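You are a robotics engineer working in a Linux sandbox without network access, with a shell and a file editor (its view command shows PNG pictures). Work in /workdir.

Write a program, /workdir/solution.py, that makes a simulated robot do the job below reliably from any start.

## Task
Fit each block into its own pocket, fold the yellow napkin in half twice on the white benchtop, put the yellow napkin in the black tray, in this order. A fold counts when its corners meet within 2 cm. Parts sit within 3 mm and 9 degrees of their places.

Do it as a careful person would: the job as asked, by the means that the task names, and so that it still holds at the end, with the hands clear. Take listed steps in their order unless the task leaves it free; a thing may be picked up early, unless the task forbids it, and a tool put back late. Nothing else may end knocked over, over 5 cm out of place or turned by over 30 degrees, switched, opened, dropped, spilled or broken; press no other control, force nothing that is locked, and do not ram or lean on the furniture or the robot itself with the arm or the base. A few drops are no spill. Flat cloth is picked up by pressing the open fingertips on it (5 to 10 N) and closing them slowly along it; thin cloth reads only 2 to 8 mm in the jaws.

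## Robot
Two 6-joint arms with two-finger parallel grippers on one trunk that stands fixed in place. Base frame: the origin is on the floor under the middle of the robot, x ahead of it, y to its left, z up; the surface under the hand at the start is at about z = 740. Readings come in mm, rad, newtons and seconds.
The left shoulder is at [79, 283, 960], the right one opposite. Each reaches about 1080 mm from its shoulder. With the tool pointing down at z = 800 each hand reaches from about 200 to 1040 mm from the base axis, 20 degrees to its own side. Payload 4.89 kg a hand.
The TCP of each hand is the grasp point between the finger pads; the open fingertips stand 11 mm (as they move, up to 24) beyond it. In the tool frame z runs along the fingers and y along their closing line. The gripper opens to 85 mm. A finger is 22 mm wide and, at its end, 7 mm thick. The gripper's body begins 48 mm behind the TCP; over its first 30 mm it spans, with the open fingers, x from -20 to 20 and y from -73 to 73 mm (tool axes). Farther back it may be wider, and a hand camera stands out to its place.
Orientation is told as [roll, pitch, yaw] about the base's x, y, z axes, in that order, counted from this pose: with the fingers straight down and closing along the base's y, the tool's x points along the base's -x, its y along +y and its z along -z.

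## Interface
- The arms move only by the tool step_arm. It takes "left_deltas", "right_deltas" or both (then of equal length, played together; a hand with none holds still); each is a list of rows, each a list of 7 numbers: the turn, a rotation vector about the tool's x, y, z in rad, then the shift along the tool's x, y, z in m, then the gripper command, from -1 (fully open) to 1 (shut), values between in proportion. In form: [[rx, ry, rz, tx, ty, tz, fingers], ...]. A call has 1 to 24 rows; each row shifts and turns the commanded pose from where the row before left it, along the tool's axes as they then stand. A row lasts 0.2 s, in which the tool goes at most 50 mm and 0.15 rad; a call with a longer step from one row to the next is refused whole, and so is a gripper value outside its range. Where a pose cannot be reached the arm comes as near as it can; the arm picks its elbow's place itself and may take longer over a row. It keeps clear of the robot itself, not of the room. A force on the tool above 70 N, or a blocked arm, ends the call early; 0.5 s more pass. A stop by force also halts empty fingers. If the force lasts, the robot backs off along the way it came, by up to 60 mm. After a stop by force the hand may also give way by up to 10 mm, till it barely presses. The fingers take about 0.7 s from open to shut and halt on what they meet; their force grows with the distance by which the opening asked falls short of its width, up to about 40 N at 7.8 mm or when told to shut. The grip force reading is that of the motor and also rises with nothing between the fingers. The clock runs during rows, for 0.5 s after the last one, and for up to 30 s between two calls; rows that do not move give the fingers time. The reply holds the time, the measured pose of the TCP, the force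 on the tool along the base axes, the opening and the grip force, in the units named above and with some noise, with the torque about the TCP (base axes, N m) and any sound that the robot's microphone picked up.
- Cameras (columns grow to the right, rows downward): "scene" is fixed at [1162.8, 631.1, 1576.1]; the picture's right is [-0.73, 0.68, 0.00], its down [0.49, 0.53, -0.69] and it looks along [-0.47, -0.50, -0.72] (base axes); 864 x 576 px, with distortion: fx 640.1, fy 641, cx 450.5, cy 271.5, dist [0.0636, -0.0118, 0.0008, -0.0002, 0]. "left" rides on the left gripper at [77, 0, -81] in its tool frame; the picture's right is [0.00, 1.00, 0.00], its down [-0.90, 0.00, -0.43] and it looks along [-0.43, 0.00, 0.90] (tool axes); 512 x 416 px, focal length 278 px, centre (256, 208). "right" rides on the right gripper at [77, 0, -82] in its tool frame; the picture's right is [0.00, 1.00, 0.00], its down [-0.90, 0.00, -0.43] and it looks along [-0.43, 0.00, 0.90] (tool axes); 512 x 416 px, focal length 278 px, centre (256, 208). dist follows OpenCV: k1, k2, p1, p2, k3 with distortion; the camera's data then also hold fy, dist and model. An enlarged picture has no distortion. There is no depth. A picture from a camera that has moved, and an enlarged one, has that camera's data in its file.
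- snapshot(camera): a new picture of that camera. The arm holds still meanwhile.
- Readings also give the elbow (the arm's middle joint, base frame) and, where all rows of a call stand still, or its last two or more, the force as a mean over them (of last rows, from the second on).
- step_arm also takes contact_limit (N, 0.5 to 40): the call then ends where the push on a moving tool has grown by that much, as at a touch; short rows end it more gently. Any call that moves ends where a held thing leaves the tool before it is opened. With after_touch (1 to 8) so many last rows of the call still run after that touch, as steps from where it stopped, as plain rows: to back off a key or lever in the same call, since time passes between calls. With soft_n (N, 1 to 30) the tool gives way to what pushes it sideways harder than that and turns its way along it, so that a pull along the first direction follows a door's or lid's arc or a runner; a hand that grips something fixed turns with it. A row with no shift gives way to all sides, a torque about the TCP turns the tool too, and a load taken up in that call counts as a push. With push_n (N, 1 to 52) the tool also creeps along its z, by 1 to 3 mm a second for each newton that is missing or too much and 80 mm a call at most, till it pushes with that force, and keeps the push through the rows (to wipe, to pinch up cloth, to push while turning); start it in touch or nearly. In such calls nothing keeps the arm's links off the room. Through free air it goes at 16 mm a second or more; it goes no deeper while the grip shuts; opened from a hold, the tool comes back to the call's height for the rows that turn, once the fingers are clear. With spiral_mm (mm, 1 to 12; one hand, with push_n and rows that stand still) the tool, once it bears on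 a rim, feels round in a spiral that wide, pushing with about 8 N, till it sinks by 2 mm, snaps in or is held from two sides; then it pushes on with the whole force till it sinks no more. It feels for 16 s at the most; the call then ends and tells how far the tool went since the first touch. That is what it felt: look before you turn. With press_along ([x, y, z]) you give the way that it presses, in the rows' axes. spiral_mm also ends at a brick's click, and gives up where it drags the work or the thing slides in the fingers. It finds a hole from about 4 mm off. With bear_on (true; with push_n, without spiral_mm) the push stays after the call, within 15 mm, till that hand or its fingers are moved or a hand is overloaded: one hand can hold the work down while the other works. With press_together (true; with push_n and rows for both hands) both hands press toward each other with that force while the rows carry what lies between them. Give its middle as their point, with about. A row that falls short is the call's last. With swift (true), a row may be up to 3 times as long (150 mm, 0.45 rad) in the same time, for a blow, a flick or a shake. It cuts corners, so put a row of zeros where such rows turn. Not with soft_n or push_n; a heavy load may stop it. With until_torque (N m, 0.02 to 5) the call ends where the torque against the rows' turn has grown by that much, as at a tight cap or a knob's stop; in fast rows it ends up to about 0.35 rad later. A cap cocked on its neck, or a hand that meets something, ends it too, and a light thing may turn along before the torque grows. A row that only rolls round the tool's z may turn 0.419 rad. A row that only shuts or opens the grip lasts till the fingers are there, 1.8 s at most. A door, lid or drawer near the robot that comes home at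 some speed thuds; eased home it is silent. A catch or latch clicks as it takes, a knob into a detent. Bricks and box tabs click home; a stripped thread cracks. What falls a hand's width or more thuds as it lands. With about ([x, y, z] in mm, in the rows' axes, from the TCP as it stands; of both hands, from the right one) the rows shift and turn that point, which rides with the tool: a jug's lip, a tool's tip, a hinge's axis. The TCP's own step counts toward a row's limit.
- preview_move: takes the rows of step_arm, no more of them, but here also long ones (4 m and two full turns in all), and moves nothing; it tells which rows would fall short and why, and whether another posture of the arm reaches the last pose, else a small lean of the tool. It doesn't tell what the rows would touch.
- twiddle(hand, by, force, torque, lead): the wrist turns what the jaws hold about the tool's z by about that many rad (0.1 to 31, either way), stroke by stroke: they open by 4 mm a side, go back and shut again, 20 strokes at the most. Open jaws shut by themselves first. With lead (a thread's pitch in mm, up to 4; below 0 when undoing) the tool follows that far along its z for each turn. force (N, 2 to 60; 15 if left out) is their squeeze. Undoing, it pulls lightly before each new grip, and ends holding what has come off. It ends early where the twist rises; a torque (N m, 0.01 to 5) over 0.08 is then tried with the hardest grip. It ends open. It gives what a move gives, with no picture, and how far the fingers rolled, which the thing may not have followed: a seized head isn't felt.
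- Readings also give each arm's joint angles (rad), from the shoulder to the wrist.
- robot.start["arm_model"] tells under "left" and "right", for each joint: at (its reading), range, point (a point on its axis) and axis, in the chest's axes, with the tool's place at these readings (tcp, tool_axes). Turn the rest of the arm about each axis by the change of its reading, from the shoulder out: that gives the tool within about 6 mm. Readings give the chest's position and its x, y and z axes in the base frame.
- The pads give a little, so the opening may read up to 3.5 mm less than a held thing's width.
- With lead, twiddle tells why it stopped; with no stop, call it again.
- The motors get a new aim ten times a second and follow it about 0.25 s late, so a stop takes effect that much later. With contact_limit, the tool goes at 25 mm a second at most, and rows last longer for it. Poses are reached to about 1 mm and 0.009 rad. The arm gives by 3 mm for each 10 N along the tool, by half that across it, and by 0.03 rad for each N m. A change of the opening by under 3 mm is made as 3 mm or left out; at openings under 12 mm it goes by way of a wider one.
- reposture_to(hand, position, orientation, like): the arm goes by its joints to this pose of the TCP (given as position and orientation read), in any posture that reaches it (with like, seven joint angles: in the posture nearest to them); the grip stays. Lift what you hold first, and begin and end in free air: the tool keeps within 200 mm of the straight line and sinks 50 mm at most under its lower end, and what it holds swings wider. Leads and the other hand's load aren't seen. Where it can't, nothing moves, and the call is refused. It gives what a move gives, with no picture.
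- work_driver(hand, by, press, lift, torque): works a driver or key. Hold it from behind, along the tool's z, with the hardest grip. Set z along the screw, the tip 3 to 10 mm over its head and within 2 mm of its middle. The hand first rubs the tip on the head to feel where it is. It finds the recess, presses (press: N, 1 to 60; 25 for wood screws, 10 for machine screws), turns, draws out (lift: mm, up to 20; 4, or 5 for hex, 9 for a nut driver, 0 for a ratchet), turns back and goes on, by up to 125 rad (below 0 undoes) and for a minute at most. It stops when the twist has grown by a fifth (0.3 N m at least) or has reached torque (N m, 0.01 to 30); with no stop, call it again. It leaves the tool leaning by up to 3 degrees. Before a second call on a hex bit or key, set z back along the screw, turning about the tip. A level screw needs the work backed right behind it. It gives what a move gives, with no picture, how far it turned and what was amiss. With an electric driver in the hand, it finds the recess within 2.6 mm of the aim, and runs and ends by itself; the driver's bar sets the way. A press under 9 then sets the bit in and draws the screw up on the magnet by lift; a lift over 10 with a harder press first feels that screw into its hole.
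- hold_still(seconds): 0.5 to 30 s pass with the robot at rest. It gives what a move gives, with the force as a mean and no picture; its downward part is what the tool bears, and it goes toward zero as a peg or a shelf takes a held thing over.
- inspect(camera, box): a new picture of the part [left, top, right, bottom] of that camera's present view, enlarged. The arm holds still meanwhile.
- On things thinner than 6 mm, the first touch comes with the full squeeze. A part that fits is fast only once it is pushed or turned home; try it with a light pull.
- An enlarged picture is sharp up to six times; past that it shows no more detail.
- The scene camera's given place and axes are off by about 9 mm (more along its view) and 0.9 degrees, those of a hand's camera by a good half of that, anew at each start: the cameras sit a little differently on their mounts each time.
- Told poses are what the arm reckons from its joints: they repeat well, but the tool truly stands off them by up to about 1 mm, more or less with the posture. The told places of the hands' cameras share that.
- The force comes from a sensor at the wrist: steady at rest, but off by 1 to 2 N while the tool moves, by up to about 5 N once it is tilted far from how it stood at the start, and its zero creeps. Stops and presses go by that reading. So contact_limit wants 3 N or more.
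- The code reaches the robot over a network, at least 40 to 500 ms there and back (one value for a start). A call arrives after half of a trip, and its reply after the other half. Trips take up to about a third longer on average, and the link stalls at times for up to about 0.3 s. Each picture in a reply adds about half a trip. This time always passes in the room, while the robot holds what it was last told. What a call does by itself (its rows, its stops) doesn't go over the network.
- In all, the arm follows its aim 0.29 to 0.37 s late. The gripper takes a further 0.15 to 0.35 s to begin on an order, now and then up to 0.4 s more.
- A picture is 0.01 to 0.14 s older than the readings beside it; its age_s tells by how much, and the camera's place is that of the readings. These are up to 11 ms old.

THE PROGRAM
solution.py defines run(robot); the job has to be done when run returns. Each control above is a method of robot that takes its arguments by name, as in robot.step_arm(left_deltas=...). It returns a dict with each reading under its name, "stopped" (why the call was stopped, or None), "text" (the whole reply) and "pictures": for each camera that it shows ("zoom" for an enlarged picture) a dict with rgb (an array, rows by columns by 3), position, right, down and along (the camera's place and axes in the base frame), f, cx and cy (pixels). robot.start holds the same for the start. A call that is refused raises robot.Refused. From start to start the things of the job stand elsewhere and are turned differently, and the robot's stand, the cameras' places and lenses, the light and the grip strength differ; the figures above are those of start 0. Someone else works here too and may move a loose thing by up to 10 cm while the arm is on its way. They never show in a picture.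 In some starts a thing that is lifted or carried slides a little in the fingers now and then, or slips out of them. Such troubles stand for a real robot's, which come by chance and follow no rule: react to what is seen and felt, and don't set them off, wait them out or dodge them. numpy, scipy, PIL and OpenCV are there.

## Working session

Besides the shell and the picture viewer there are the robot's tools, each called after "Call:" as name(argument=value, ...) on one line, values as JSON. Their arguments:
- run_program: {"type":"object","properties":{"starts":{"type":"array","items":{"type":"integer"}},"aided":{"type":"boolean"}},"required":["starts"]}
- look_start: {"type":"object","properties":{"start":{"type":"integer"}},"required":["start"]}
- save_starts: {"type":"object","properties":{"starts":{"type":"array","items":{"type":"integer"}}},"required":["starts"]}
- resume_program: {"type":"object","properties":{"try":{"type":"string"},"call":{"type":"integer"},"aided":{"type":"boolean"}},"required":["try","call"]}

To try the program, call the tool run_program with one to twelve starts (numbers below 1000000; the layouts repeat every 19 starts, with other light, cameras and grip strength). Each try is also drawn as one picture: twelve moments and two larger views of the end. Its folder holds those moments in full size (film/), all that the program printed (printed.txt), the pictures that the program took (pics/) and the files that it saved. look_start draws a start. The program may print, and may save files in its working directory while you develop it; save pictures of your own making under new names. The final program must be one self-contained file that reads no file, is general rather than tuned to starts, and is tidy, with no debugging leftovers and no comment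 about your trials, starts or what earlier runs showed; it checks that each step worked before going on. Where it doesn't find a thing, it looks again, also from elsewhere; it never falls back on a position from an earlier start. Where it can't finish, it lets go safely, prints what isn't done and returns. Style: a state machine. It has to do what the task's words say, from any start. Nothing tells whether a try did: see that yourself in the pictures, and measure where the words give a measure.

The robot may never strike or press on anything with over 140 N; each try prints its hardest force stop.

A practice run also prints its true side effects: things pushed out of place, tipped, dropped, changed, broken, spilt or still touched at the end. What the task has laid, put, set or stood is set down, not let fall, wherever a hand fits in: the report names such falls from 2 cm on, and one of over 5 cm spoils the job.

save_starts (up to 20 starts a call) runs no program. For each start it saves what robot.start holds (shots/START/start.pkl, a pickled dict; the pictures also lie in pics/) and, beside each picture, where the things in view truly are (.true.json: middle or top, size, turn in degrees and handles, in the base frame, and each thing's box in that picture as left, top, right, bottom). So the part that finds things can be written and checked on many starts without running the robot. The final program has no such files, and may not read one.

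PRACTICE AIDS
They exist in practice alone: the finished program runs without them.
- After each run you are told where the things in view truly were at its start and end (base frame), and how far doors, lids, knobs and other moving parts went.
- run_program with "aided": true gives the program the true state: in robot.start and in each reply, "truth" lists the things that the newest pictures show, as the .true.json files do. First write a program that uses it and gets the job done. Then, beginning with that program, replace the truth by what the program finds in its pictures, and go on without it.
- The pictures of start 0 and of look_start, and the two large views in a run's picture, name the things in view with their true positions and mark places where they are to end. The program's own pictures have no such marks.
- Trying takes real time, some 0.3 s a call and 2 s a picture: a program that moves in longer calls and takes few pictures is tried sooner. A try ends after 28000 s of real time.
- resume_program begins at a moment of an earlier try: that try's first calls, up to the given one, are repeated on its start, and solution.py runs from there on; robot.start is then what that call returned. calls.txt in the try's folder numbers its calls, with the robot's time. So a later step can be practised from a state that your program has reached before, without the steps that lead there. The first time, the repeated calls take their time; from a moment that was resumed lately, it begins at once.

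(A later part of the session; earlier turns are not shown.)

```bash
cd /workdir && cat src/p2_parts.py src/p3_sight.py src/p4_grips.py
```

```text
# ---------------------------------------------------------------- the blocks and their board

BLOCK_HEIGHT = 42.0
BLOCK_CHAMFER = 1.3
BOARD_HALF = 84.0
BOARD_HEIGHT = 20.0
POCKET_PITCH = 56.0
POCKET_DEPTH = 13.0
POCKET_PLAY = 0.75


def ring(a, b, corners, phase=0.0):
    t = phase + np.arange(corners) * 2 * np.pi / corners
    return np.column_stack([a * np.cos(t), b * np.sin(t)])


def quad(bottom, top, half_height):
    return np.array([[bottom, -half_height], [top, half_height], [-top, half_height], [-bottom, -half_height]],
                    float)


def grown(polygon, by):
    normals = -left_of(unit(np.roll(polygon, -1, 0) - polygon))
    before = np.roll(normals, 1, 0)
    return polygon + by * (normals + before) / (1 + (normals * before).sum(1))[:, None]


def prism(polygon, low, high):
    return np.vstack([at_height(polygon, low), at_height(polygon, high)])


class Shape:
    """A block: its section, its pocket's cell, how many ways it fits, the closing lines (degrees) along
    which the jaws square it up, and its hue (degrees) and least saturation. Its frame is at mid-height."""

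    def __init__(self, name, section, cell, ways, lines, colour):
        self.name, self.section, self.ways, self.colour = name, section, ways, colour
        self.cell = POCKET_PITCH * np.array(cell, float)
        self.lines = np.radians([line + flip for line in lines for flip in (0, 180)])
        self.rim = grown(section, POCKET_PLAY) + self.cell
        end = BLOCK_HEIGHT / 2
        self.corners = np.vstack([prism(section, BLOCK_CHAMFER - end, end - BLOCK_CHAMFER),
                                  prism(grown(section, -BLOCK_CHAMFER), -end, end)])

    def seat(self, board, way=0):
        """The block's frame in its pocket; the board's frame is at the middle of its top."""
        return board @ Frame(at_height(self.cell, BLOCK_HEIGHT / 2 - POCKET_DEPTH),
                             turn(2 * np.pi * way / self.ways))

    def rests(self):
        """The block's frames at rest on a level at z = 0: standing, then lying on each kind of side."""
        frames = [Frame(UP * BLOCK_HEIGHT / 2)]
        count = len(self.section)
        for k in range(count // self.ways):
            a, b = self.section[k], self.section[(k + 1) % count]
            along = unit(b - a)
            if a @ along < 0 < b @ along:
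                inward = left_of(along)
                frames.append(Frame(-UP * (a @ inward), [[*along, 0], [0, 0, -1], [*inward, 0]]))
        return frames


SHAPES = [
    Shape("oblong", quad(19, 19, 9), (0, 0), 2, (0, 90), (-95, 0.12)),
    Shape("round", ring(16.5, 16.5, 16), (0, 1), 16, np.arange(11.25, 180, 22.5), (125, 0.12)),
    Shape("oval", ring(20, 12, 16), (0, -1), 2, (90,), (49, 0.25)),
    Shape("half-round", ring(20, 20, 16)[:9] - (0, 9), (1, 0), 1, (90,), (-25, 0.11)),
    Shape("triangular", ring(21, 21, 3, np.pi / 2), (-1, 0), 3, (30, 90, 150), (22, 0.36)),
    Shape("square", quad(14, 14, 14), (-1, 1), 4, (0, 90), (2, 0.27)),
    Shape("hexagonal", ring(18, 18, 6), (1, 1), 6, (30, 90, 150), (-137, 0.14)),
    Shape("pentagonal", ring(18, 18, 5, np.pi / 2), (-1, -1), 5, (18, 54, 90, 126, 162), (180, 0.13)),
    Shape("trapezoid", quad(19, 9, 11), (1, -1), 1, (90,), None),
]
BOARD_OUTLINE = quad(BOARD_HALF, BOARD_HALF, BOARD_HALF)
BOARD_CORNERS = prism(BOARD_OUTLINE, -BOARD_HEIGHT, 0)


# ---------------------------------------------------------------- colours

def disc(radius):
    size = 2 * max(1, int(round(radius))) + 1
    return cv2.getStructuringElement(cv2.MORPH_ELLIPSE, (size, size))


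def morph(mask, operation, radius):
    return cv2.morphologyEx(np.uint8(mask), operation, disc(radius)) > 0


def blobs(mask, least=1):
    """The connected parts of a mask, the largest first."""
    count, labels, stats, _ = cv2.connectedComponentsWithStats(np.uint8(mask), connectivity=4)
    order = sorted(range(1, count), key=lambda k: -stats[k, cv2.CC_STAT_AREA])
    return [labels == k for k in order if stats[k, cv2.CC_STAT_AREA] >= least]


def hue_and_saturation(rgb):
    r, g, b = np.moveaxis(rgb / rgb.sum(-1, keepdims=True), -1, 0)
    x, y = 2 * r - g - b, np.sqrt(3) * (g - b)
    return np.degrees(np.arctan2(y, x)), np.hypot(x, y)


def bench_tint(picture):
    """The white benchtop's colour as this camera shows it, from a picture that is mostly of the bench."""
    pixels = np.stack(np.meshgrid(*(np.arange(0, n, 4) for n in picture.size)), -1)
    places = picture.on_level(pixels, BENCH_Z)
    rgb = picture.rgb[::4, ::4][(length(places[..., :2]) < 1250) & (places[..., 0] > 200)] + 1.0
    rgb = rgb[rgb.min(1) >= np.percentile(rgb.min(1), 75)]
    return np.median(rgb / rgb.mean(1, keepdims=True), 0)


class Colours:
    """A picture's hue, saturation and brightness, balanced on the white benchtop."""

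    def __init__(self, picture, tint):
        smooth = cv2.GaussianBlur(np.float32(picture.rgb), (0, 0), 0.9)
        rgb = smooth / np.float32(tint) + 1.5
        plain = (hue_and_saturation(rgb)[1] < 0.1) & (rgb.min(2) > 0.6 * np.percentile(rgb.min(2), 97))
        if plain.mean() > 0.15:
            own = np.median(rgb[plain], 0)
            rgb = rgb / (own / own.mean())
        self.hue, self.saturation = hue_and_saturation(rgb)
        self.bright = np.float32(rgb.mean(2))
        self.free = ~picture.hand

    def near(self, hue, spread, least):
        return (np.abs((self.hue - hue + 180) % 360 - 180) < spread) & (self.saturation > least) & self.free

    def wood(self):
        return self.near(31, 11, 0.17) & (self.saturation < 0.47)

    def bench(self):
        return (self.saturation < 0.13) & (self.bright > 0.3 * np.percentile(self.bright, 95)) & self.free

    def darker(self, ratio, radius):
        """Grey pixels darker than their surroundings."""
        size = 2 * int(radius) + 1
        around = cv2.morphologyEx(self.bright, cv2.MORPH_CLOSE, np.ones((size, size), np.uint8))
        return (self.bright < ratio * around) & (self.saturation < 0.16) & self.free

    def of_block(self, shape, radius, leniency=2):
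        """Pixels of a block's colour, judged strictly (0) to leniently (2)."""
        if shape.colour is None:
            return self.darker((0.3, 0.48, 0.68)[leniency], radius)
        hue, least = shape.colour
        spread = 10.5 if 0 < hue < 60 else 21
        return self.near(hue, spread, least * (1.3, 1.0, 0.6)[leniency])


# ---------------------------------------------------------------- fitting models to edges

Edges = namedtuple("Edges", "points tangents sided")
Matches = namedtuple("Matches", "points normals targets seen")
Fit = namedtuple("Fit", "frame support error matches")


def freedoms(shifts, turns, axes=np.eye(3)):
    """Expected shifts along, and turns about, some axes; 0 holds one fixed."""
    return np.diag([*shifts, *turns]) @ np.kron(np.eye(2), axes.T)


def on_level(shift, yaw):
    return freedoms((shift, shift, 0), (0, 0, yaw))


def along_edges(loop, spacing, sided, closed=True):
    """Samples along a chain of points; `sided` edges are searched from their right, as seen from above."""
    points, tangents = [], []
    for a, b in zip(loop, np.roll(loop, -1, 0) if closed else loop[1:]):
        count = max(1, int(length(b - a) / spacing))
        margin = min(0.5, 1.5 / max(length(b - a), 1e-6))
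        t = margin + (1 - 2 * margin) * (np.arange(count) + 0.5) / count
        if length(b - a) > 2.5:
            points += list(a + (b - a) * t[:, None])
            tangents += [unit(b - a)] * count
    return Edges(np.reshape(points, (-1, 3)), np.reshape(tangents, (-1, 3)), np.full(len(points), sided))


def joined(parts):
    return Edges(*(np.concatenate(column) for column in zip(*parts)))


BOARD_EDGES = joined([along_edges(at_height(BOARD_OUTLINE[::-1], 0), 4.0, True)]
                     + [along_edges(at_height(shape.rim, 0), 3.0, True) for shape in SHAPES])


def block_edges(picture, shape, frame, inner):
    """A block's outline in a picture, and on request the edges between its end and its sides."""
    order = cv2.convexHull(np.float32(picture.pixels(frame.carry(shape.corners))), clockwise=True,
                           returnPoints=False)[:, 0]
    parts = [along_edges(shape.corners[order], 1.5, False)]
    eye = frame.local(picture.camera.p)
    if inner and abs(eye[2]) > BLOCK_HEIGHT / 2:
        z = np.sign(eye[2]) * (BLOCK_HEIGHT - BLOCK_CHAMFER) / 2
        loop = grown(shape.section, -BLOCK_CHAMFER / 2)
        for a, b in zip(loop, np.roll(loop, -1, 0)):
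            if (eye[:2] - a) @ left_of(unit(b - a)) < -10:
                parts.append(along_edges(at_height([a, b], z), 3.0, False, closed=False))
    return joined(parts)


def match_edges(picture, image, frame, edges, reach, hidden):
    """For each sample of a model's edges, the picture's edge that lies within `reach` mm of it."""
    world = frame.carry(edges.points)
    pixels = picture.pixels(world)
    tangent = unit(picture.pixels(world + edges.tangents @ frame.R.T) - pixels)
    normal = left_of(tangent)
    scale = picture.scale_at(world.mean(0))
    span = max(2.5, reach * scale)
    offsets = np.linspace(span + 1, -span - 1, 2 * int(min(2 * span, 24)) + 5)
    line = pixels[:, None] + offsets[:, None] * normal[:, None]
    seen = picture.shows(pixels, 4) & (sample(hidden, line[:, len(offsets) // 4:-len(offsets) // 4]).max(1) < 0.5)
    width = np.clip(0.6 * scale, 1, 3)
    profile = np.mean([sample(image, line + k * width * tangent[:, None]) for k in (-1, -0.5, 0, 0.5, 1)], 0)
    step = offsets[0] - offsets[1]
    slope = length(profile[:, 2:] - profile[:, :-2]) / (2 * step)
    slope /= np.sqrt(profile.mean((1, 2)) + 6)[:, None]
    before, middle, after = slope[:, :-2], slope[:, 1:-1], slope[:, 2:]
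    offsets = offsets[2:-2]
    peak = (middle >= before) & (middle > after) & (middle > np.maximum(0.22, 0.35 * middle.max(1, keepdims=True)))
    merit = np.where(edges.sided[:, None], 100 + offsets, middle * (1 - 0.5 * (offsets / span) ** 2))
    best = np.where(peak, merit, -1).argmax(1)
    rows = np.arange(len(best))
    a, b, c = before[rows, best], middle[rows, best], after[rows, best]
    found = offsets[best] - step * np.clip(0.5 * (a - c) / np.minimum(a - 2 * b + c, -1e-9), -0.5, 0.5)
    good = seen & peak.any(1)
    return Matches(edges.points[good], normal[good], (pixels + found[:, None] * normal)[good], int(seen.sum()))


def nudged(frame, change):
    return Frame(frame.p + change[:3], spin(change[3:]) @ frame.R)


def edge_gaps(picture, frame, matches, camera=None):
    """How far, in mm, the matched edges lie from the model's."""
    gaps = ((picture.pixels(frame.carry(matches.points), camera) - matches.targets) * matches.normals).sum(1)
    return gaps / picture.scale_at(frame.p)


def fit_edges(picture, frame, edges_at, doubt, reaches, hidden=None):
    """Move a model till its edges lie on the picture's. Each row of `doubt` is a way in which its frame
    may be off, by the amount expected. Gives the frame, the share of edges found and the error left."""
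    image = cv2.GaussianBlur(np.float32(picture.rgb), (0, 0), 0.8)
    hidden = np.float32(picture.hand if hidden is None else picture.hand | hidden)
    basis = doubt[length(doubt) > 0]
    change = np.zeros(len(basis))
    floor = max(0.25, 0.45 / picture.scale_at(frame.p))
    for reach in reaches:
        now = nudged(frame, change @ basis)
        matches = match_edges(picture, image, now, edges_at(now), reach, hidden)
        if len(matches.points) < 12:
            return Fit(frame, 0.0, np.inf, matches)
        for tolerance in np.maximum(floor, reach * np.array([0.6, 0.35, 0.2, 0.2])):
            gaps, *others = (edge_gaps(picture, nudged(frame, (change + d) @ basis), matches)
                             for d in [0, *np.eye(len(basis)) * 0.01])
            slopes = (np.array(others) - gaps) / 0.01
            weighted = slopes / (1 + (gaps / tolerance) ** 2) ** 2
            information = weighted @ slopes.T + np.eye(len(basis))
            change -= np.linalg.solve(information, weighted @ gaps + change)
    frame = nudged(frame, change @ basis)
    support = (np.abs(edge_gaps(picture, frame, matches)) < 2 * floor).sum() / matches.seen
    spread = basis.T @ np.linalg.inv(information) @ basis
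    return Fit(frame, float(support), float(np.sqrt(np.trace(spread[:2, :2]))), matches)


def fit_block(picture, shape, frame, doubt, reaches=(3, 1.5, 0.8), hidden=None, inner=False):
    return fit_edges(picture, frame, lambda now: block_edges(picture, shape, now, inner), doubt, reaches, hidden)


def blocks_mask(picture, blocks):
    """Where blocks, given as {shape: frame}, show in a picture."""
    mask = np.zeros(picture.rgb.shape[:2], bool)
    for shape, frame in blocks.items():
        if picture.camera.local(frame.p)[2] > 40:
            mask |= picture.outline_mask(frame.carry(shape.corners * 1.06))
    return mask


def fit_board(picture, board, blocks, doubt=on_level(4, 0.05), reaches=(4, 2.5, 1.5, 1)):
    return fit_edges(picture, board, lambda now: BOARD_EDGES, doubt, reaches, blocks_mask(picture, blocks))


def camera_fix(sightings, board):
    """The correction of a hand camera's told place that makes several views of the board agree."""
    def frames(x):
        return nudged(Frame([0, 0, 0]), x[:6]), nudged(board, np.array([x[6], x[7], 0, 0, 0, x[8]]))

    def gaps(x):
        fix, moved = frames(x)
        each = [edge_gaps(picture, moved, matches, picture.told @ fix) for picture, matches in sightings]
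        return np.concatenate([*each, x[:3] / 8, x[3:6] / 0.015])

    result = least_squares(gaps, np.zeros(9), loss="soft_l1", f_scale=0.4, x_scale=[1, 1, 1, *[0.004] * 3, 1, 1, 0.01])
    return (*frames(result.x), float(np.median(np.abs(result.fun))))


# ---------------------------------------------------------------- finding the board and the blocks

class Plan:
    """A grid on the bench, seen from above: rows run along x and columns along y."""

    def __init__(self, low, high, cell):
        self.low, self.cell = np.array(low, float), cell
        self.places = np.stack(np.meshgrid(*(np.arange(a, b, cell) for a, b in zip(low, high)), indexing="ij"), -1)

    def draw(self, picture, image, z=BENCH_Z):
        pixels = picture.pixels(at_height(self.places, z))
        values = cv2.remap(np.float32(image), np.float32(pixels), None, cv2.INTER_LINEAR)
        return values * picture.shows(pixels, 0).reshape(values.shape[:2] + (1,) * (values.ndim - 2))

    def index(self, places):
        """(column, row) of places."""
        return ((np.asarray(places, float)[..., :2] - self.low) / self.cell)[..., ::-1]

    def place(self, indices):
        return self.low + self.cell * np.asarray(indices, float)[..., ::-1]

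    def read(self, values, places):
        return sample(np.float32(values), self.index(places))

    def fill(self, polygon):
        mask = np.zeros(self.places.shape[:2], np.uint8)
        return cv2.fillPoly(mask, [np.int32(np.round(self.index(polygon) * 8))], 1, shift=3) > 0

    def room(self, free):
        """Each cell's distance from the nearest one that is not free."""
        return cv2.distanceTransform(np.pad(np.uint8(free), 1), cv2.DIST_L2, 5)[1:-1, 1:-1] * self.cell


WORKSPACE = Plan((150, -750), (1200, 750), 4.0)


def spot_board(picture, colours):
    """The board's rough frame, from the grid of its nine colours in wood; None if it isn't in view."""
    top = BENCH_Z + BOARD_HEIGHT

    def layer(mask, blur):
        return np.pad(cv2.GaussianBlur(WORKSPACE.draw(picture, mask, top), (0, 0), blur), 32)

    wood = layer(colours.wood(), 1.0)
    radius = 30 * picture.scale_at(picture.on_level(picture.size / 2, top))
    marks = [(layer(colours.of_block(s, radius), 1.5), s.cell, 1.0) for s in SHAPES]
    marks += [(wood, (x, y), 0.3) for x in (-77, -28, 28, 77) for y in (-77, -28, 28, 77)]
    marks += [(wood, p, -0.2) for a in (-60, 0, 60) for b in (-93, 93) for p in ((a, b), (b, a))]
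    rows, columns = WORKSPACE.places.shape[:2]
    best = (5.0, None)
    for yaw in np.radians(np.arange(0, 360, 4)):
        score = np.zeros((rows, columns), np.float32)
        for values, place, weight in marks:
            i, j = np.round(turn(yaw)[:2, :2] @ place / WORKSPACE.cell).astype(int) + 32
            score += weight * values[i:i + rows, j:j + columns]
        if score.max() > best[0]:
            place = WORKSPACE.places.reshape(-1, 2)[score.argmax()]
            best = (score.max(), Frame(at_height(place, top), turn(yaw)))
    return best[1]


def block_blobs(picture, colours, shape, board):
    """Patches of a block's colour and about its size, other than its empty pocket."""
    scale = picture.scale_at(picture.on_level(picture.size * (0.5, 0.35), BENCH_Z + 30))
    pocket = picture.outline_mask(board.carry(at_height(grown(shape.rim, 1.5), 0)))
    found = []
    for leniency in (1, 0, 2):
        mask = morph(colours.of_block(shape, 36 * scale, leniency), cv2.MORPH_OPEN, 1.5 * scale)
        for blob in blobs(mask, 120 * scale ** 2)[:30]:
            middle = picture.on_level(np.argwhere(blob).mean(0)[::-1], BENCH_Z + 25)
            area = blob.sum() / picture.scale_at(middle) ** 2
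            fresh = all((blob & other).sum() < 0.85 * (blob | other).sum() for other, _ in found)
            if fresh and 200 < area < 4500 and (blob & pocket).sum() < 0.8 * blob.sum() and length(middle[:2]) < 1300:
                found.append((blob, middle))
    return found


def rests_like(picture, shape, blob, level, rests):
    """Resting frames whose outline covers a patch, with their overlaps, the best first."""
    cells = np.argwhere(blob)[:, ::-1]
    shrink = min(1.0, 40 / np.sqrt(len(cells)))
    middle = cells.mean(0)
    patch = cv2.warpAffine(np.float32(blob), np.c_[np.eye(2) * shrink, 60 - middle * shrink], (120, 120))
    scored = []
    for rest in rests:
        period = 360 / shape.ways if rest.lean < 0.1 else 360
        place = at_height(picture.on_level(middle, level + rest.p[2]), level)
        for yaw in np.radians(np.arange(0, period, 8 if rest.lean < 0.1 else 12)):
            frame = Frame(place, turn(yaw)) @ rest
            moments = cv2.moments(np.float32(hull_of(picture.pixels(frame.carry(shape.corners)))))
            centroid = np.array([moments["m10"], moments["m01"]]) / moments["m00"]
            frame = frame.shifted(picture.on_level(middle, frame.p[2]) - picture.on_level(centroid, frame.p[2]))
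            outline = (hull_of(picture.pixels(frame.carry(shape.corners))) - middle) * shrink + 60
            drawn = cv2.fillConvexPoly(np.zeros((120, 120), np.uint8), np.int32(outline * 8), 1, shift=3)
            both = float((patch * drawn).sum())
            scored.append((both / (patch.sum() + drawn.sum() - both), frame))
    return sorted(scored, key=lambda entry: -entry[0])


def find_block(picture, colours, shape, board, near, within, others):
    """The best fit of a block within some distance of a place, or None. It may stand or lie, on the
    bench or on the board."""
    hidden = blocks_mask(picture, {s: f for s, f in others.items()
                                   if length(f.p - picture.camera.p) < length(near - picture.camera.p)})
    patches = [(b, m) for b, m in block_blobs(picture, colours, shape, board) if length((m - near)[:2]) < within]
    own = colours.of_block(shape, 36 * picture.scale_at(near))
    best = (0.45, None)
    for rests in (shape.rests()[:1], shape.rests()[1:]):
        for blob, middle in patches[:8]:
            on_board = np.abs(board.local(middle)[:2]).max() < BOARD_HALF
            guesses = rests_like(picture, shape, blob, BENCH_Z + BOARD_HEIGHT * on_board, rests)
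            tried = []
            for overlap, frame in guesses:
                if overlap < max(0.4, guesses[0][0] - 0.1) or len(tried) == 4:
                    break
                if all(length(rotvec_of(frame.R @ other.R.T)) > 0.3 for other in tried):
                    tried.append(frame)
                    fit = fit_block(picture, shape, frame, on_level(4, 0.3), (5, 3, 1.5, 0.8), hidden)
                    inside = picture.outline_mask(fit.frame.carry(shape.corners)) & ~hidden & ~picture.hand
                    merit = fit.support * min(1.0, own[inside].mean() / 0.5) if inside.any() else 0.0
                    if merit > best[0] and fit.error < 1.0:
                        best = (merit, fit._replace(support=merit))
        if best[0] > 0.8:
            break
    return best[1]


# ---------------------------------------------------------------- choosing a grip on a block

Grip = namedtuple("Grip", "hold width opening goal cost")
PITCHES = np.radians([0, 10, -10, 20, -20, 30, -26, 38, -31, 45])
HOVER = 5.0
LOOK_BACK = 80.0


def surface_points(section, low, high, spacing=5.0):
    """Points on the sides and the top of a prism."""
    edge = np.vstack([np.linspace(a, b, int(length(b - a) / spacing) + 1, endpoint=False)
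                      for a, b in zip(section, np.roll(section, -1, 0))])
    middle = section.mean(0)
    rings = int(length(edge - middle).min() / (2 * spacing)) + 1
    top = [at_height(middle + (edge - middle) * k / rings, high) for k in range(rings)]
    return np.vstack(top + [at_height(edge, z) for z in np.linspace(low, high, 4)])


BLOCK_POINTS = {s: surface_points(s.section, -BLOCK_HEIGHT / 2, BLOCK_HEIGHT / 2) for s in SHAPES}
BOARD_POINTS = surface_points(BOARD_OUTLINE, -BOARD_HEIGHT, 0, 6.0)


def hand_room(pose, opening, points):
    """The least distance of the hand from the benchtop and from some points."""
    boxes = np.sort(np.array(hand_boxes(opening), float), axis=2)
    middle, half = boxes.mean(2), (boxes[..., 1] - boxes[..., 0]) / 2
    room = (pose.carry(middle)[:, 2] - half @ np.abs(pose.R[2])).min() - BENCH_Z
    near = points[length(points - pose.p) < 190]
    if len(near):
        beyond = np.abs(pose.local(near)[:, None] - middle) - half
        room = min(room, (length(np.maximum(beyond, 0)) + np.minimum(beyond.max(2), 0)).min())
    return room


def upright_holds(shape):
    """Tool frames in a standing block's frame, each with the width held and a cost."""
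    for line in shape.lines:
        across = shape.section @ towards(line)
        along = shape.section @ left_of(towards(line))
        touching = along[(across > across.max() - 0.5) | (across < across.min() + 0.5)]
        middle = towards(line) * (across.max() + across.min()) / 2
        middle = middle + left_of(towards(line)) * (touching.max() + touching.min()) / 2
        width = float(np.ptp(across))
        for pitch in PITCHES:
            depth = 10.0 if abs(pitch) < 0.4 else 8.0
            pads = tool_pose(at_height(middle, BLOCK_HEIGHT / 2 - depth), line - np.pi / 2, pitch)
            yield pads.backed(tip_reach(width) - 10), width, np.degrees(abs(pitch))


def choose_grip(arm, holds, block, goals, around_block, around_goal):
    """The cheapest hold with which the arm can take a block and set it at one of the goals."""
    best = None
    for hold, width, cost in sorted(holds, key=lambda entry: entry[2]):
        if best and cost >= best.cost:
            break
        pick = block @ hold
        if not arm.reaches(pick, pick.backed(LOOK_BACK), pick.raised(55)):
            continue
        rooms = {opening: min(hand_room(pick.backed(b), opening, around_block) for b in (0, 12, 25))
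                 for opening in (width + 18, width + 12, width + 8)}
        opening = max(rooms, key=lambda o: min(rooms[o], 5) + 0.4 * o)
        if rooms[opening] < 0.5:
            continue
        for goal in goals:
            place = goal @ hold
            if not arm.reaches(place, place.raised(45)):
                continue
            swing = abs(arm.angles(place)[0] - arm.angles(pick)[0]) + abs(arm.angles(pick)[0] - arm.angles(arm.pose)[0])
            total = (cost + 3 * swing + 6 * max(0, 5 - rooms[opening]) + (width + 18 - opening)
                     + max(0, 30 - min(arm.slack(place), arm.slack(pick))) / 2
                     + 15 * max(0, max(abs(arm.posture(p).twist) for p in (pick, place)) - 2.5))
            if best and total >= best.cost:
                continue
            room = hand_room(place, width + 7, around_goal)
            total += 4 * max(0, 4 - room)
            if room >= 0.5 and not (best and total >= best.cost):
                best = Grip(hold, width, opening, goal, total)
    return best
```

```bash
cd /workdir && cat src/p5_napkin_sight.py src/p6_survey.py src/p7_napkin.py
```

```text
# ---------------------------------------------------------------- seeing the tray and the bench

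TRAY_HALF = 120.0
TRAY_HEIGHT = 30.0
TRAY_FLOOR = 4.0
TRAY_OUTLINE = quad(TRAY_HALF, TRAY_HALF, TRAY_HALF)
TRAY_POINTS = np.vstack([at_height(np.linspace(a, b, 40), z) for z in (15, TRAY_HEIGHT)
                         for a, b in zip(TRAY_OUTLINE, np.roll(TRAY_OUTLINE, -1, 0))])


def spot_tray(picture, colours):
    """The frame at the middle of the tray's underside, from a dark square in a lighter surround; None if
    there is none in view."""
    dark = colours.bright < 0.42 * np.percentile(colours.bright, 95)
    layer = WORKSPACE.draw(picture, np.where(dark, 1, -1), BENCH_Z + 0.7 * TRAY_HEIGHT)
    offsets = Plan((-216, -216), (217, 217), WORKSPACE.cell).places
    best = (1.4, None)
    for yaw in np.radians(np.arange(-45, 45, 3)):
        out = np.abs(offsets @ turn(yaw)[:2, :2]).max(-1) - TRAY_HALF
        inner, outer = (out <= 0) & (out > -60), (out > 0) & (out < 28)
        score = cv2.filter2D(layer, -1, inner / inner.sum() - outer / outer.sum(), borderType=cv2.BORDER_CONSTANT)
        if score.max() > best[0]:
            best = (score.max(), Frame(at_height(WORKSPACE.places.reshape(-1, 2)[score.argmax()], BENCH_Z), turn(yaw)))
    return best[1]


def bench_front(picture, colours):
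    """The x at which the white benchtop begins; None if its front edge is not in view."""
    bright = WORKSPACE.draw(picture, colours.bright / np.percentile(colours.bright, 95))
    pale = (WORKSPACE.draw(picture, colours.bench()) > 0.5) & (bright > 0.45)
    first = pale.argmax(0)
    before = bright[np.maximum(first - 5, 0), np.arange(len(first))]
    rows = first[(first > 5) & (before > 0) & (before < 0.3)]
    votes = np.convolve(np.bincount(rows, minlength=8), np.ones(7), "same")
    if votes.max() < 75:
        return None
    return float(WORKSPACE.low[0] + WORKSPACE.cell * (np.median(rows[np.abs(rows - votes.argmax()) <= 4]) - 0.5))


# ---------------------------------------------------------------- seeing the napkin

NAPKIN_SIDE = 330.0
NAPKIN_HUE = 46.0
PLAID_PITCH = 35.0
PLAID_STRIPE = 11.0
OUTLINE_STEP = 2.5

Hem = namedtuple("Hem", "points span cornered")


def yellowness(colours):
    """Saturation in the napkin's hue; shading leaves it alone."""
    off = np.abs((colours.hue - NAPKIN_HUE + 180) % 360 - 180)
    return np.float32(colours.saturation * np.clip((17 + 0.9 / (colours.saturation + 0.01) - off) / 5, 0, 1))


def signed_area(polygon):
    return float((left_of(polygon) * np.roll(polygon, -1, 0)).sum() / 2)


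def resampled(loop, step):
    loop = np.vstack([loop, loop[:1]])
    run = np.r_[0, np.cumsum(length(np.diff(loop, axis=0)))]
    return np.column_stack([np.interp(np.arange(0, run[-1], step), run, c) for c in loop.T])


def stretches(flags):
    """The index ranges in which a closed chain of flags is set."""
    shift = int(np.argmin(flags))
    labels, count = ndimage.label(np.roll(flags, -shift))
    return [np.flatnonzero(labels == k + 1) + shift for k in range(count)]


class Cloth:
    """The napkin as a picture shows it from above: its outline (anticlockwise), area and free hems."""

    def __init__(self, picture, colours, plan, excluded):
        self.plan = plan
        self.yellow = plan.draw(picture, yellowness(colours) * ~excluded, BENCH_Z + 2)
        near = cv2.dilate(self.yellow, disc(4 / plan.cell))
        mask = morph(self.yellow > np.maximum(0.05, 0.3 * near), cv2.MORPH_CLOSE, 11 / plan.cell)
        parts = [part for part in blobs(morph(mask, cv2.MORPH_OPEN, 2 / plan.cell), 2500 / plan.cell ** 2)
                 if np.percentile(self.yellow[part], 85) > 0.3]
        if not parts:
            raise Trouble("the napkin is not in view")
        self.mask = ndimage.binary_fill_holes(parts[0])
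        contour = max(cv2.findContours(np.uint8(self.mask), cv2.RETR_EXTERNAL, cv2.CHAIN_APPROX_NONE)[0], key=len)
        loop = ndimage.gaussian_filter1d(plan.place(contour[:, 0]), 1.5, axis=0, mode="wrap")
        self.outline = resampled(loop if signed_area(loop) > 0 else loop[::-1], OUTLINE_STEP)
        self.area = signed_area(self.outline)
        self.middle = plan.places[self.mask].mean(0)
        unseen = plan.draw(picture, np.ones(excluded.shape), BENCH_Z + 2) < 0.5
        self.hidden_share = float((plan.read(plan.room(~unseen), self.outline) < 5).mean())
        self.hems = self.find_hems()

    def hem_scores(self):
        """How well the plaid inside each point of the outline matches that of a hem, for the hems that
        end in a yellow band and for those that end in a pale one."""
        reach = int(0.5 * PLAID_PITCH / OUTLINE_STEP)
        chain = np.stack([np.roll(self.outline, -k, 0) for k in range(-reach, reach + 1)], 1)
        tangent = unit(chain[:, -1] - chain[:, 0])
        depths = np.arange(4.0, 46.0, 1.5)
        along = np.linspace(-0.5, 0.5, 12, endpoint=False) * PLAID_PITCH
        grid = (chain.mean(1)[:, None, None] + depths[:, None, None] * left_of(tangent)[:, None, None]
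                + along[:, None] * tangent[:, None, None])
        profile = self.plan.read(self.yellow, grid).mean(2)
        inside = self.plan.read(self.mask, grid).mean((1, 2)) > 0.93
        swing = profile.std(1) / np.maximum(profile.mean(1), 0.05)
        profile = unit(profile - profile.mean(1, keepdims=True))
        scores = []
        for stripe_at in (PLAID_PITCH - PLAID_STRIPE / 2, PLAID_STRIPE / 2):
            each = []
            for shift in (-2.5, 0, 2.5):
                off = np.abs((depths - stripe_at - shift + PLAID_PITCH / 2) % PLAID_PITCH - PLAID_PITCH / 2)
                template = np.clip((off - PLAID_STRIPE / 2) / 5, -0.5, 0.5)
                each.append(profile @ unit(template - template.mean()))
            scores.append(np.max(each, 0) * inside * np.clip(swing / 0.22, 0, 1))
        return scores

    def find_hems(self):
        hems = []
        count = len(self.outline)
        for score in self.hem_scores():
            good = ndimage.median_filter(score, 5, mode="wrap") > 0.75
            for run in stretches(good):
                if len(run) * OUTLINE_STEP >= 25:
                    (first, starts), (last, ends) = self.hem_end(run[::-1]), self.hem_end(run)
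                    points = self.outline[np.arange(first, last + 1) % count]
                    hems.append(Hem(points, OUTLINE_STEP * (len(points) - 1), (starts, ends)))
        return sorted(hems, key=lambda hem: -hem.span)

    def hem_end(self, run):
        """Follows a hem on for as long as it keeps straight; tells where it ends, and whether in a corner."""
        count, way = len(self.outline), int(np.sign(run[-1] - run[0]))
        last = self.outline[run[-min(len(run), 16):] % count]
        tangent = unit(last[-1] - last[0])
        inward = way * left_of(tangent)
        end = run[-1]
        while abs(end - run[-1]) < 14 and abs((self.outline[(end + way) % count] - last.mean(0)) @ inward) < 3.5:
            end += way
        onward = unit(self.outline[(end + 14 * way) % count] - self.outline[(end + 2 * way) % count])
        return end, bool(onward @ inward > 0.93)


# ---------------------------------------------------------------- what is known of the bench

class Scene:
    """Where things stand, and the looking that finds it out."""

    def __init__(self, rig):
        self.rig = rig
        self.tints = {name: bench_tint(picture) for name, picture in rig.lens.items()}
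        self.board = self.tray = self.front = None
        self.blocks = {}

    def look(self, arm, points=None):
        picture = self.rig.view(arm, points)
        return picture, Colours(picture, self.tints[arm.name])

    def look_from(self, arm, pose, points=None):
        self.rig.travel(arm, arm.drawn_in(pose))
        return self.look(arm, points)

    def search(self, arm, spot, hint):
        """Look for a thing near a hint, then all over this arm's side; gives what `spot` makes of it."""
        places = [(x, arm.side * y) for y in (350, 100, 550) for x in (620, 850, 420)]
        if hint is not None:
            places = [hint[:2], hint[:2] - (60, 0)] + places
        for place in places:
            found = spot(*self.look_from(arm, arm.facing(at_height(place, BENCH_Z), 380, 0.0)))
            if found is not None:
                return found
        return None

    def hint(self, spot):
        picture = self.rig.overview()
        return spot(picture, Colours(picture, self.tints["scene"]))

    def find_board(self):
        def spot(picture, colours):
            rough = spot_board(picture, colours)
            if rough is None:
                return None
            fit = fit_board(picture, rough, {}, freedoms((5, 5, 5), (0.01, 0.01, 0.06)), (6, 4, 2.5, 1.5, 1))
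            return fit.frame if fit.support > 0.4 else None

        hint = self.hint(spot_board)
        found = self.search(self.rig.left, spot, hint and hint.p)
        if found is None:
            raise Trouble("the board is nowhere to be seen")
        self.board = Frame(at_height(found.p, BENCH_Z + BOARD_HEIGHT), turn(found.yaw))

    def calibrate(self):
        """Find how the left hand's camera truly sits, from several views of the board."""
        arm, middle = self.rig.left, self.board.p
        azimuth = arm.posture(tool_pose(middle)).azimuth
        poses = [arm.facing(middle + (-170, y, 0), 330, 0.0) for y in (140, -110)]
        poses += [arm.facing(middle, distance, azimuth + swing)
                  for swing, distance in ((0, 260), (1.5, 170), (0, 170), (-1.5, 170))]
        sightings = []
        for pose in poses:
            picture, _ = self.look_from(arm, pose, self.board.carry(BOARD_CORNERS * 1.25))
            fit = fit_board(picture, self.board, {}, freedoms((8, 8, 8), (0.015, 0.015, 0.04)), (14, 9, 6, 4, 2.5, 1.5, 1))
            if fit.support > 0.45:
                sightings.append((picture, fit.matches))
        if len(sightings) < 5:
            raise Trouble("the board was not made out in enough views")
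        fix, board, residue = camera_fix(sightings, self.board)
        if residue > 0.35:
            raise Trouble("the views of the board disagree")
        arm.fix, self.board = fix, board

    def find_tray(self):
        hint = self.tray or self.hint(spot_tray)
        self.tray = self.search(self.rig.right, spot_tray, hint and hint.p)
        if self.tray is None:
            raise Trouble("the tray is nowhere to be seen")

    def find_front(self):
        hint = self.hint(bench_front)
        self.front = self.search(self.rig.left, bench_front, hint and np.array([max(hint + 40, 380), 100]))
        if self.front is None:
            raise Trouble("the bench's front edge is nowhere to be seen")

    def obstacles(self, but=None):
        """Points on everything that stands on the bench."""
        points = [self.board.carry(BOARD_POINTS)] + [f.carry(BLOCK_POINTS[s]) for s, f in self.blocks.items() if s is not but]
        return np.vstack(points + ([self.tray.carry(TRAY_POINTS)] if self.tray else []))

    def look_at_napkin(self, hint):
        """The napkin in a view that shows all of it."""
        arm = self.rig.left
        for distance, yaw in ((400, -np.pi / 2), (460, -np.pi / 2), (460, 0.0), (520, -0.8)):
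            self.rig.travel(arm, arm.facing(at_height(hint, BENCH_Z), distance, yaw))
            for reach in (None, 1):
                points = None if reach is None else prism(cloth.middle + 1.1 * (cloth.outline - cloth.middle) + 0, 735, 790)
                picture, colours = self.look(arm, points)
                excluded = picture.outline_mask(self.board.carry(BOARD_CORNERS * 1.02)) | blocks_mask(picture, self.blocks)
                half = 420 if reach is None else 250
                cloth = Cloth(picture, colours, Plan(hint - half, hint + half, 2.0 if reach is None else 1.25), excluded)
                hint = (cloth.outline.min(0) + cloth.outline.max(0)) / 2
                if cloth.hidden_share > 0:
                    break
            else:
                return cloth
        raise Trouble("part of the napkin stays hidden")


# ---------------------------------------------------------------- handling the napkin

PINCH_OPENING = 38.0
PINCH_INSET = 18.0
PINCH_FORCE = 7.0
FINGER_HALF = 11.0

Spot = namedtuple("Spot", "index place cornered worth")
Hold = namedtuple("Hold", "yaw pitch")


def tips_at(place, height, yaw, pitch, opening=0.0):
    """The pose with the fingertips' lower edge at a height over a place on the bench."""
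    tip = at_height(place, BENCH_Z + height + FINGER_HALF * abs(np.sin(pitch)))
    return tool_pose(tip, yaw, pitch).backed(tip_reach(opening))


def tip_of(arm):
    return arm.pose.backed(-tip_reach(arm.opening)).p


def pinch_spots(cloth):
    """Places just inside the outline that are worth a pinch: the ends of hems and other points that stick out."""
    outline, count = cloth.outline, len(cloth.outline)
    depth = cloth.plan.room(cloth.mask)
    inner = cloth.plan.places[depth >= PINCH_INSET]
    marks = [(int(length(outline - hem.points[end]).argmin()), cornered, 1.0)
             for hem in cloth.hems for end, cornered in zip((0, -1), hem.cornered)]
    bend = (left_of(unit(outline - np.roll(outline, 10, 0))) * unit(np.roll(outline, -10, 0) - outline)).sum(1)
    peaks = np.flatnonzero((bend > 0.5) & (bend == ndimage.maximum_filter1d(bend, 15, mode="wrap")))
    marks += [(int(k), False, 0.5) for k in peaks]
    spots = []
    for index, cornered, worth in sorted(marks, key=lambda mark: (-mark[1], -mark[2])):
        if all(min((index - s.index) % count, (s.index - index) % count) > 8 for s in spots):
            spots.append(Spot(index, inner[length(inner - outline[index]).argmin()], cornered, worth))
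    return spots


def spreading_pairs(cloth, random, doubt):
    """Pairs of places to take the napkin by, the most promising first: far apart along one hem."""
    count = len(cloth.outline)
    on_hem = np.zeros(count, bool)
    for hem in cloth.hems:
        on_hem[length(cloth.outline[:, None] - hem.points).argmin(0)] = True
    spots, pairs = pinch_spots(cloth), []
    for a in spots:
        for b in spots:
            arc = np.arange(a.index, a.index + (b.index - a.index) % count) % count
            chord = length(cloth.outline[a.index] - cloth.outline[b.index])
            if length(a.place - b.place) > 95 and len(arc) * OUTLINE_STEP < 1.35 * NAPKIN_SIDE:
                straight = chord / (len(arc) * OUTLINE_STEP)
                merit = min(chord, NAPKIN_SIDE) * (0.3 + 0.7 * on_hem[arc].mean()) * straight ** 1.5
                merit += 25 * (a.worth + b.worth) + 35 * (a.cornered + b.cornered) - 3 * max(0, chord - NAPKIN_SIDE - 15)
                pairs.append((merit + doubt * random.standard_normal(), a.place, b.place))
    return [pair[1:] for pair in sorted(pairs, key=lambda pair: -pair[0])]


class NapkinHands:
    """Both hands at work on the napkin. The line of a hold runs from the left hand to the right one."""

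    def __init__(self, rig, scene):
        self.rig, self.scene = rig, scene
        self.holds = {}

    def lane(self):
        """The middle of the clearest square of bench within easy reach, for the napkin to lie on."""
        places = Plan((self.scene.front + 20 + NAPKIN_SIDE / 2, -400), (self.scene.front + 360, 300), 5.0).places
        beyond = np.abs(places[:, :, None] - self.scene.obstacles()[::3, :2]) - NAPKIN_SIDE / 2
        room = beyond.max(3).min(2)
        merit = np.minimum(room, 35) - 0.15 * np.abs(places[..., 0] - 600) - 0.04 * np.abs(places[..., 1])
        return places.reshape(-1, 2)[merit.argmax()]

    def poses(self, middle, line, span, height, holds=None):
        poses = {}
        for arm, hold in (holds or self.holds).items():
            place = np.asarray(middle) - arm.side * towards(line) * span / 2
            pose = tips_at(place, height, line + hold.yaw, hold.pitch)
            poses[arm] = arm.leaning_out(pose, pose.backed(-tip_reach(0)).p)
        return poses

    def plan_pinch(self, places, ends, swings=(0, 0.4, -0.4, 0.8, -0.8)):
        """The easiest holds at a place for each hand, or None. Each of `ends` is a middle, line, span and
        height to which the hands have to come with them."""
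        left, right = self.rig.arms
        line = heading(places[right] - places[left])
        obstacles = self.scene.obstacles()
        options = {}
        for arm, place in places.items():
            options[arm] = []
            for swing in swings:
                for flip in (0, np.pi):
                    for pitch in (0, -0.2, 0.2, -0.38, 0.38, -0.52, 0.55):
                        hold = Hold((arm is right) * np.pi + flip + swing, pitch)
                        pose = tips_at(place, 0, line + hold.yaw, pitch, PINCH_OPENING)
                        if not arm.reaches(pose, pose.raised(70)) or hand_room(pose.raised(5), PINCH_OPENING, obstacles) < 2:
                            continue
                        later = [self.poses(*end, {arm: hold})[arm] for end in ends]
                        wound = [arm.angles(p)[0] - arm.angles(pose)[0] - wrap(end[1] - line) for p, end in zip(later, ends)]
                        if arm.reaches(*later) and np.abs(wound).max() < 1.5:
                            options[arm].append((abs(pitch) + 0.6 * abs(swing) + 0.1 * flip, hold, [pose] + later))
        pairs = sorted(((a[0] + b[0] + 0.1 * (a[1].pitch != b[1].pitch), a, b) for a in options[left] for b in options[right]),
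                       key=lambda pair: pair[0])
        for cost, a, b in pairs[:400]:
            if all(self.rig.arm_gap({left: p, right: q}) > 12 for p, q in zip(a[2], b[2])):
                return cost, {left: a[1], right: b[1]}
        return None

    def pinch(self, places, holds):
        """Press the open fingertips on the cloth and close them slowly along it."""
        rig = self.rig
        line = heading(places[rig.right] - places[rig.left])
        poses = {arm: tips_at(places[arm], 0, line + hold.yaw, hold.pitch, PINCH_OPENING) for arm, hold in holds.items()}
        for arm in holds:
            arm.order = PINCH_OPENING
        rig.travel_both({arm: pose.raised(70) for arm, pose in poses.items()})
        rig.go({arm: [pose.raised(14)] for arm, pose in poses.items()}, step=20, rest=1)
        self.holds = holds
        for pitch in {hold.pitch for hold in holds.values()}:
            arms = [arm for arm in holds if holds[arm].pitch == pitch]
            if not rig.move({arm: [poses[arm].raised(-8)] for arm in arms}, step=4, contact_limit=4):
                raise Trouble("the fingertips met nothing")
            rows = {arm: [] for arm in arms}
            for opening in (PINCH_OPENING, PINCH_OPENING, 31, 25, 19, 13, 0):
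                for arm in arms:
                    arm.order = opening
                    rows[arm].append(arm.still())
            rig.play(rows, push_n=PINCH_FORCE, press_along=[float(v) for v in -poses[arms[0]].R[2]])
        rig.go({arm: [arm.pose.raised(20)] for arm in holds}, step=10)
        self.check_held()

    def check_held(self):
        for arm in self.holds:
            if arm.opening < 0.5:
                raise Trouble(f"the {arm.name} hand holds no cloth")

    def held_line(self):
        a, b = (tip_of(arm)[:2] for arm in self.rig.arms)
        return (a + b) / 2, heading(b - a), float(length(b - a))

    def carry(self, stations, step=25, **options):
        """Take the held cloth through stations of a middle, line, span and height."""
        poses = [self.poses(*station) for station in stations]
        paths = {arm: [pose[arm] for pose in poses] for arm in self.holds}
        if options:
            return self.rig.move(paths, step, **options)
        self.rig.go(paths, step)
        self.check_held()
        return None

    def let_go(self):
        arms, self.holds = list(self.holds), {}
        self.rig.set_fingers({arm: PINCH_OPENING for arm in arms})
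        self.rig.go({arm: [arm.pose.raised(40), arm.pose.raised(110)] for arm in arms}, step=(14, 40))

    def spread(self, pairs):
        """Take the napkin by two places, draw it taut between them, and lay it down by trailing it."""
        left, right = self.rig.arms
        lane, across = self.lane(), -np.pi / 2
        start, end = lane + (270, 0), lane - (NAPKIN_SIDE / 2 - PINCH_INSET, 0)
        for a, b in pairs:
            span = length(a - b)
            ends = [(start, across, span, 330), (end, across, span, 5)]
            plans = [(plan, places) for places in ({left: a, right: b}, {left: b, right: a})
                     if abs(wrap(heading(places[right] - places[left]) - across)) < 2.0
                     and (plan := self.plan_pinch(places, ends))]
            if plans:
                break
        else:
            raise Trouble("no part of the napkin can be pinched")
        (_, holds), places = min(plans, key=lambda entry: entry[0][0])
        self.pinch(places, holds)
        middle, line, span = self.held_line()
        stations = [(middle, line, span - 10, 200)]
        stations += [(middle + (start - middle) * t, line + wrap(across - line) * t, span - 10, 200 + 160 * min(1, 2 * t))
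                     for t in (0.25, 0.5, 0.75, 1)]
        self.carry(stations, step=30)
        self.carry([(start, across, 380, 360)], step=5, contact_limit=3.5)
        self.check_held()
        span = self.held_line()[2] - 10
        drop = float(np.hypot(NAPKIN_SIDE - PINCH_INSET, 0.5 * max(0, NAPKIN_SIDE - 2 * PINCH_INSET - span)))
        self.carry([(start, across, span, drop + 10), (start - (110, 0), across, span, drop - 50),
                    (end + (40, 0), across, span, 35), (end, across, span, 5)], step=(20, 22, 22, 12))
        self.let_go()
        return span
```

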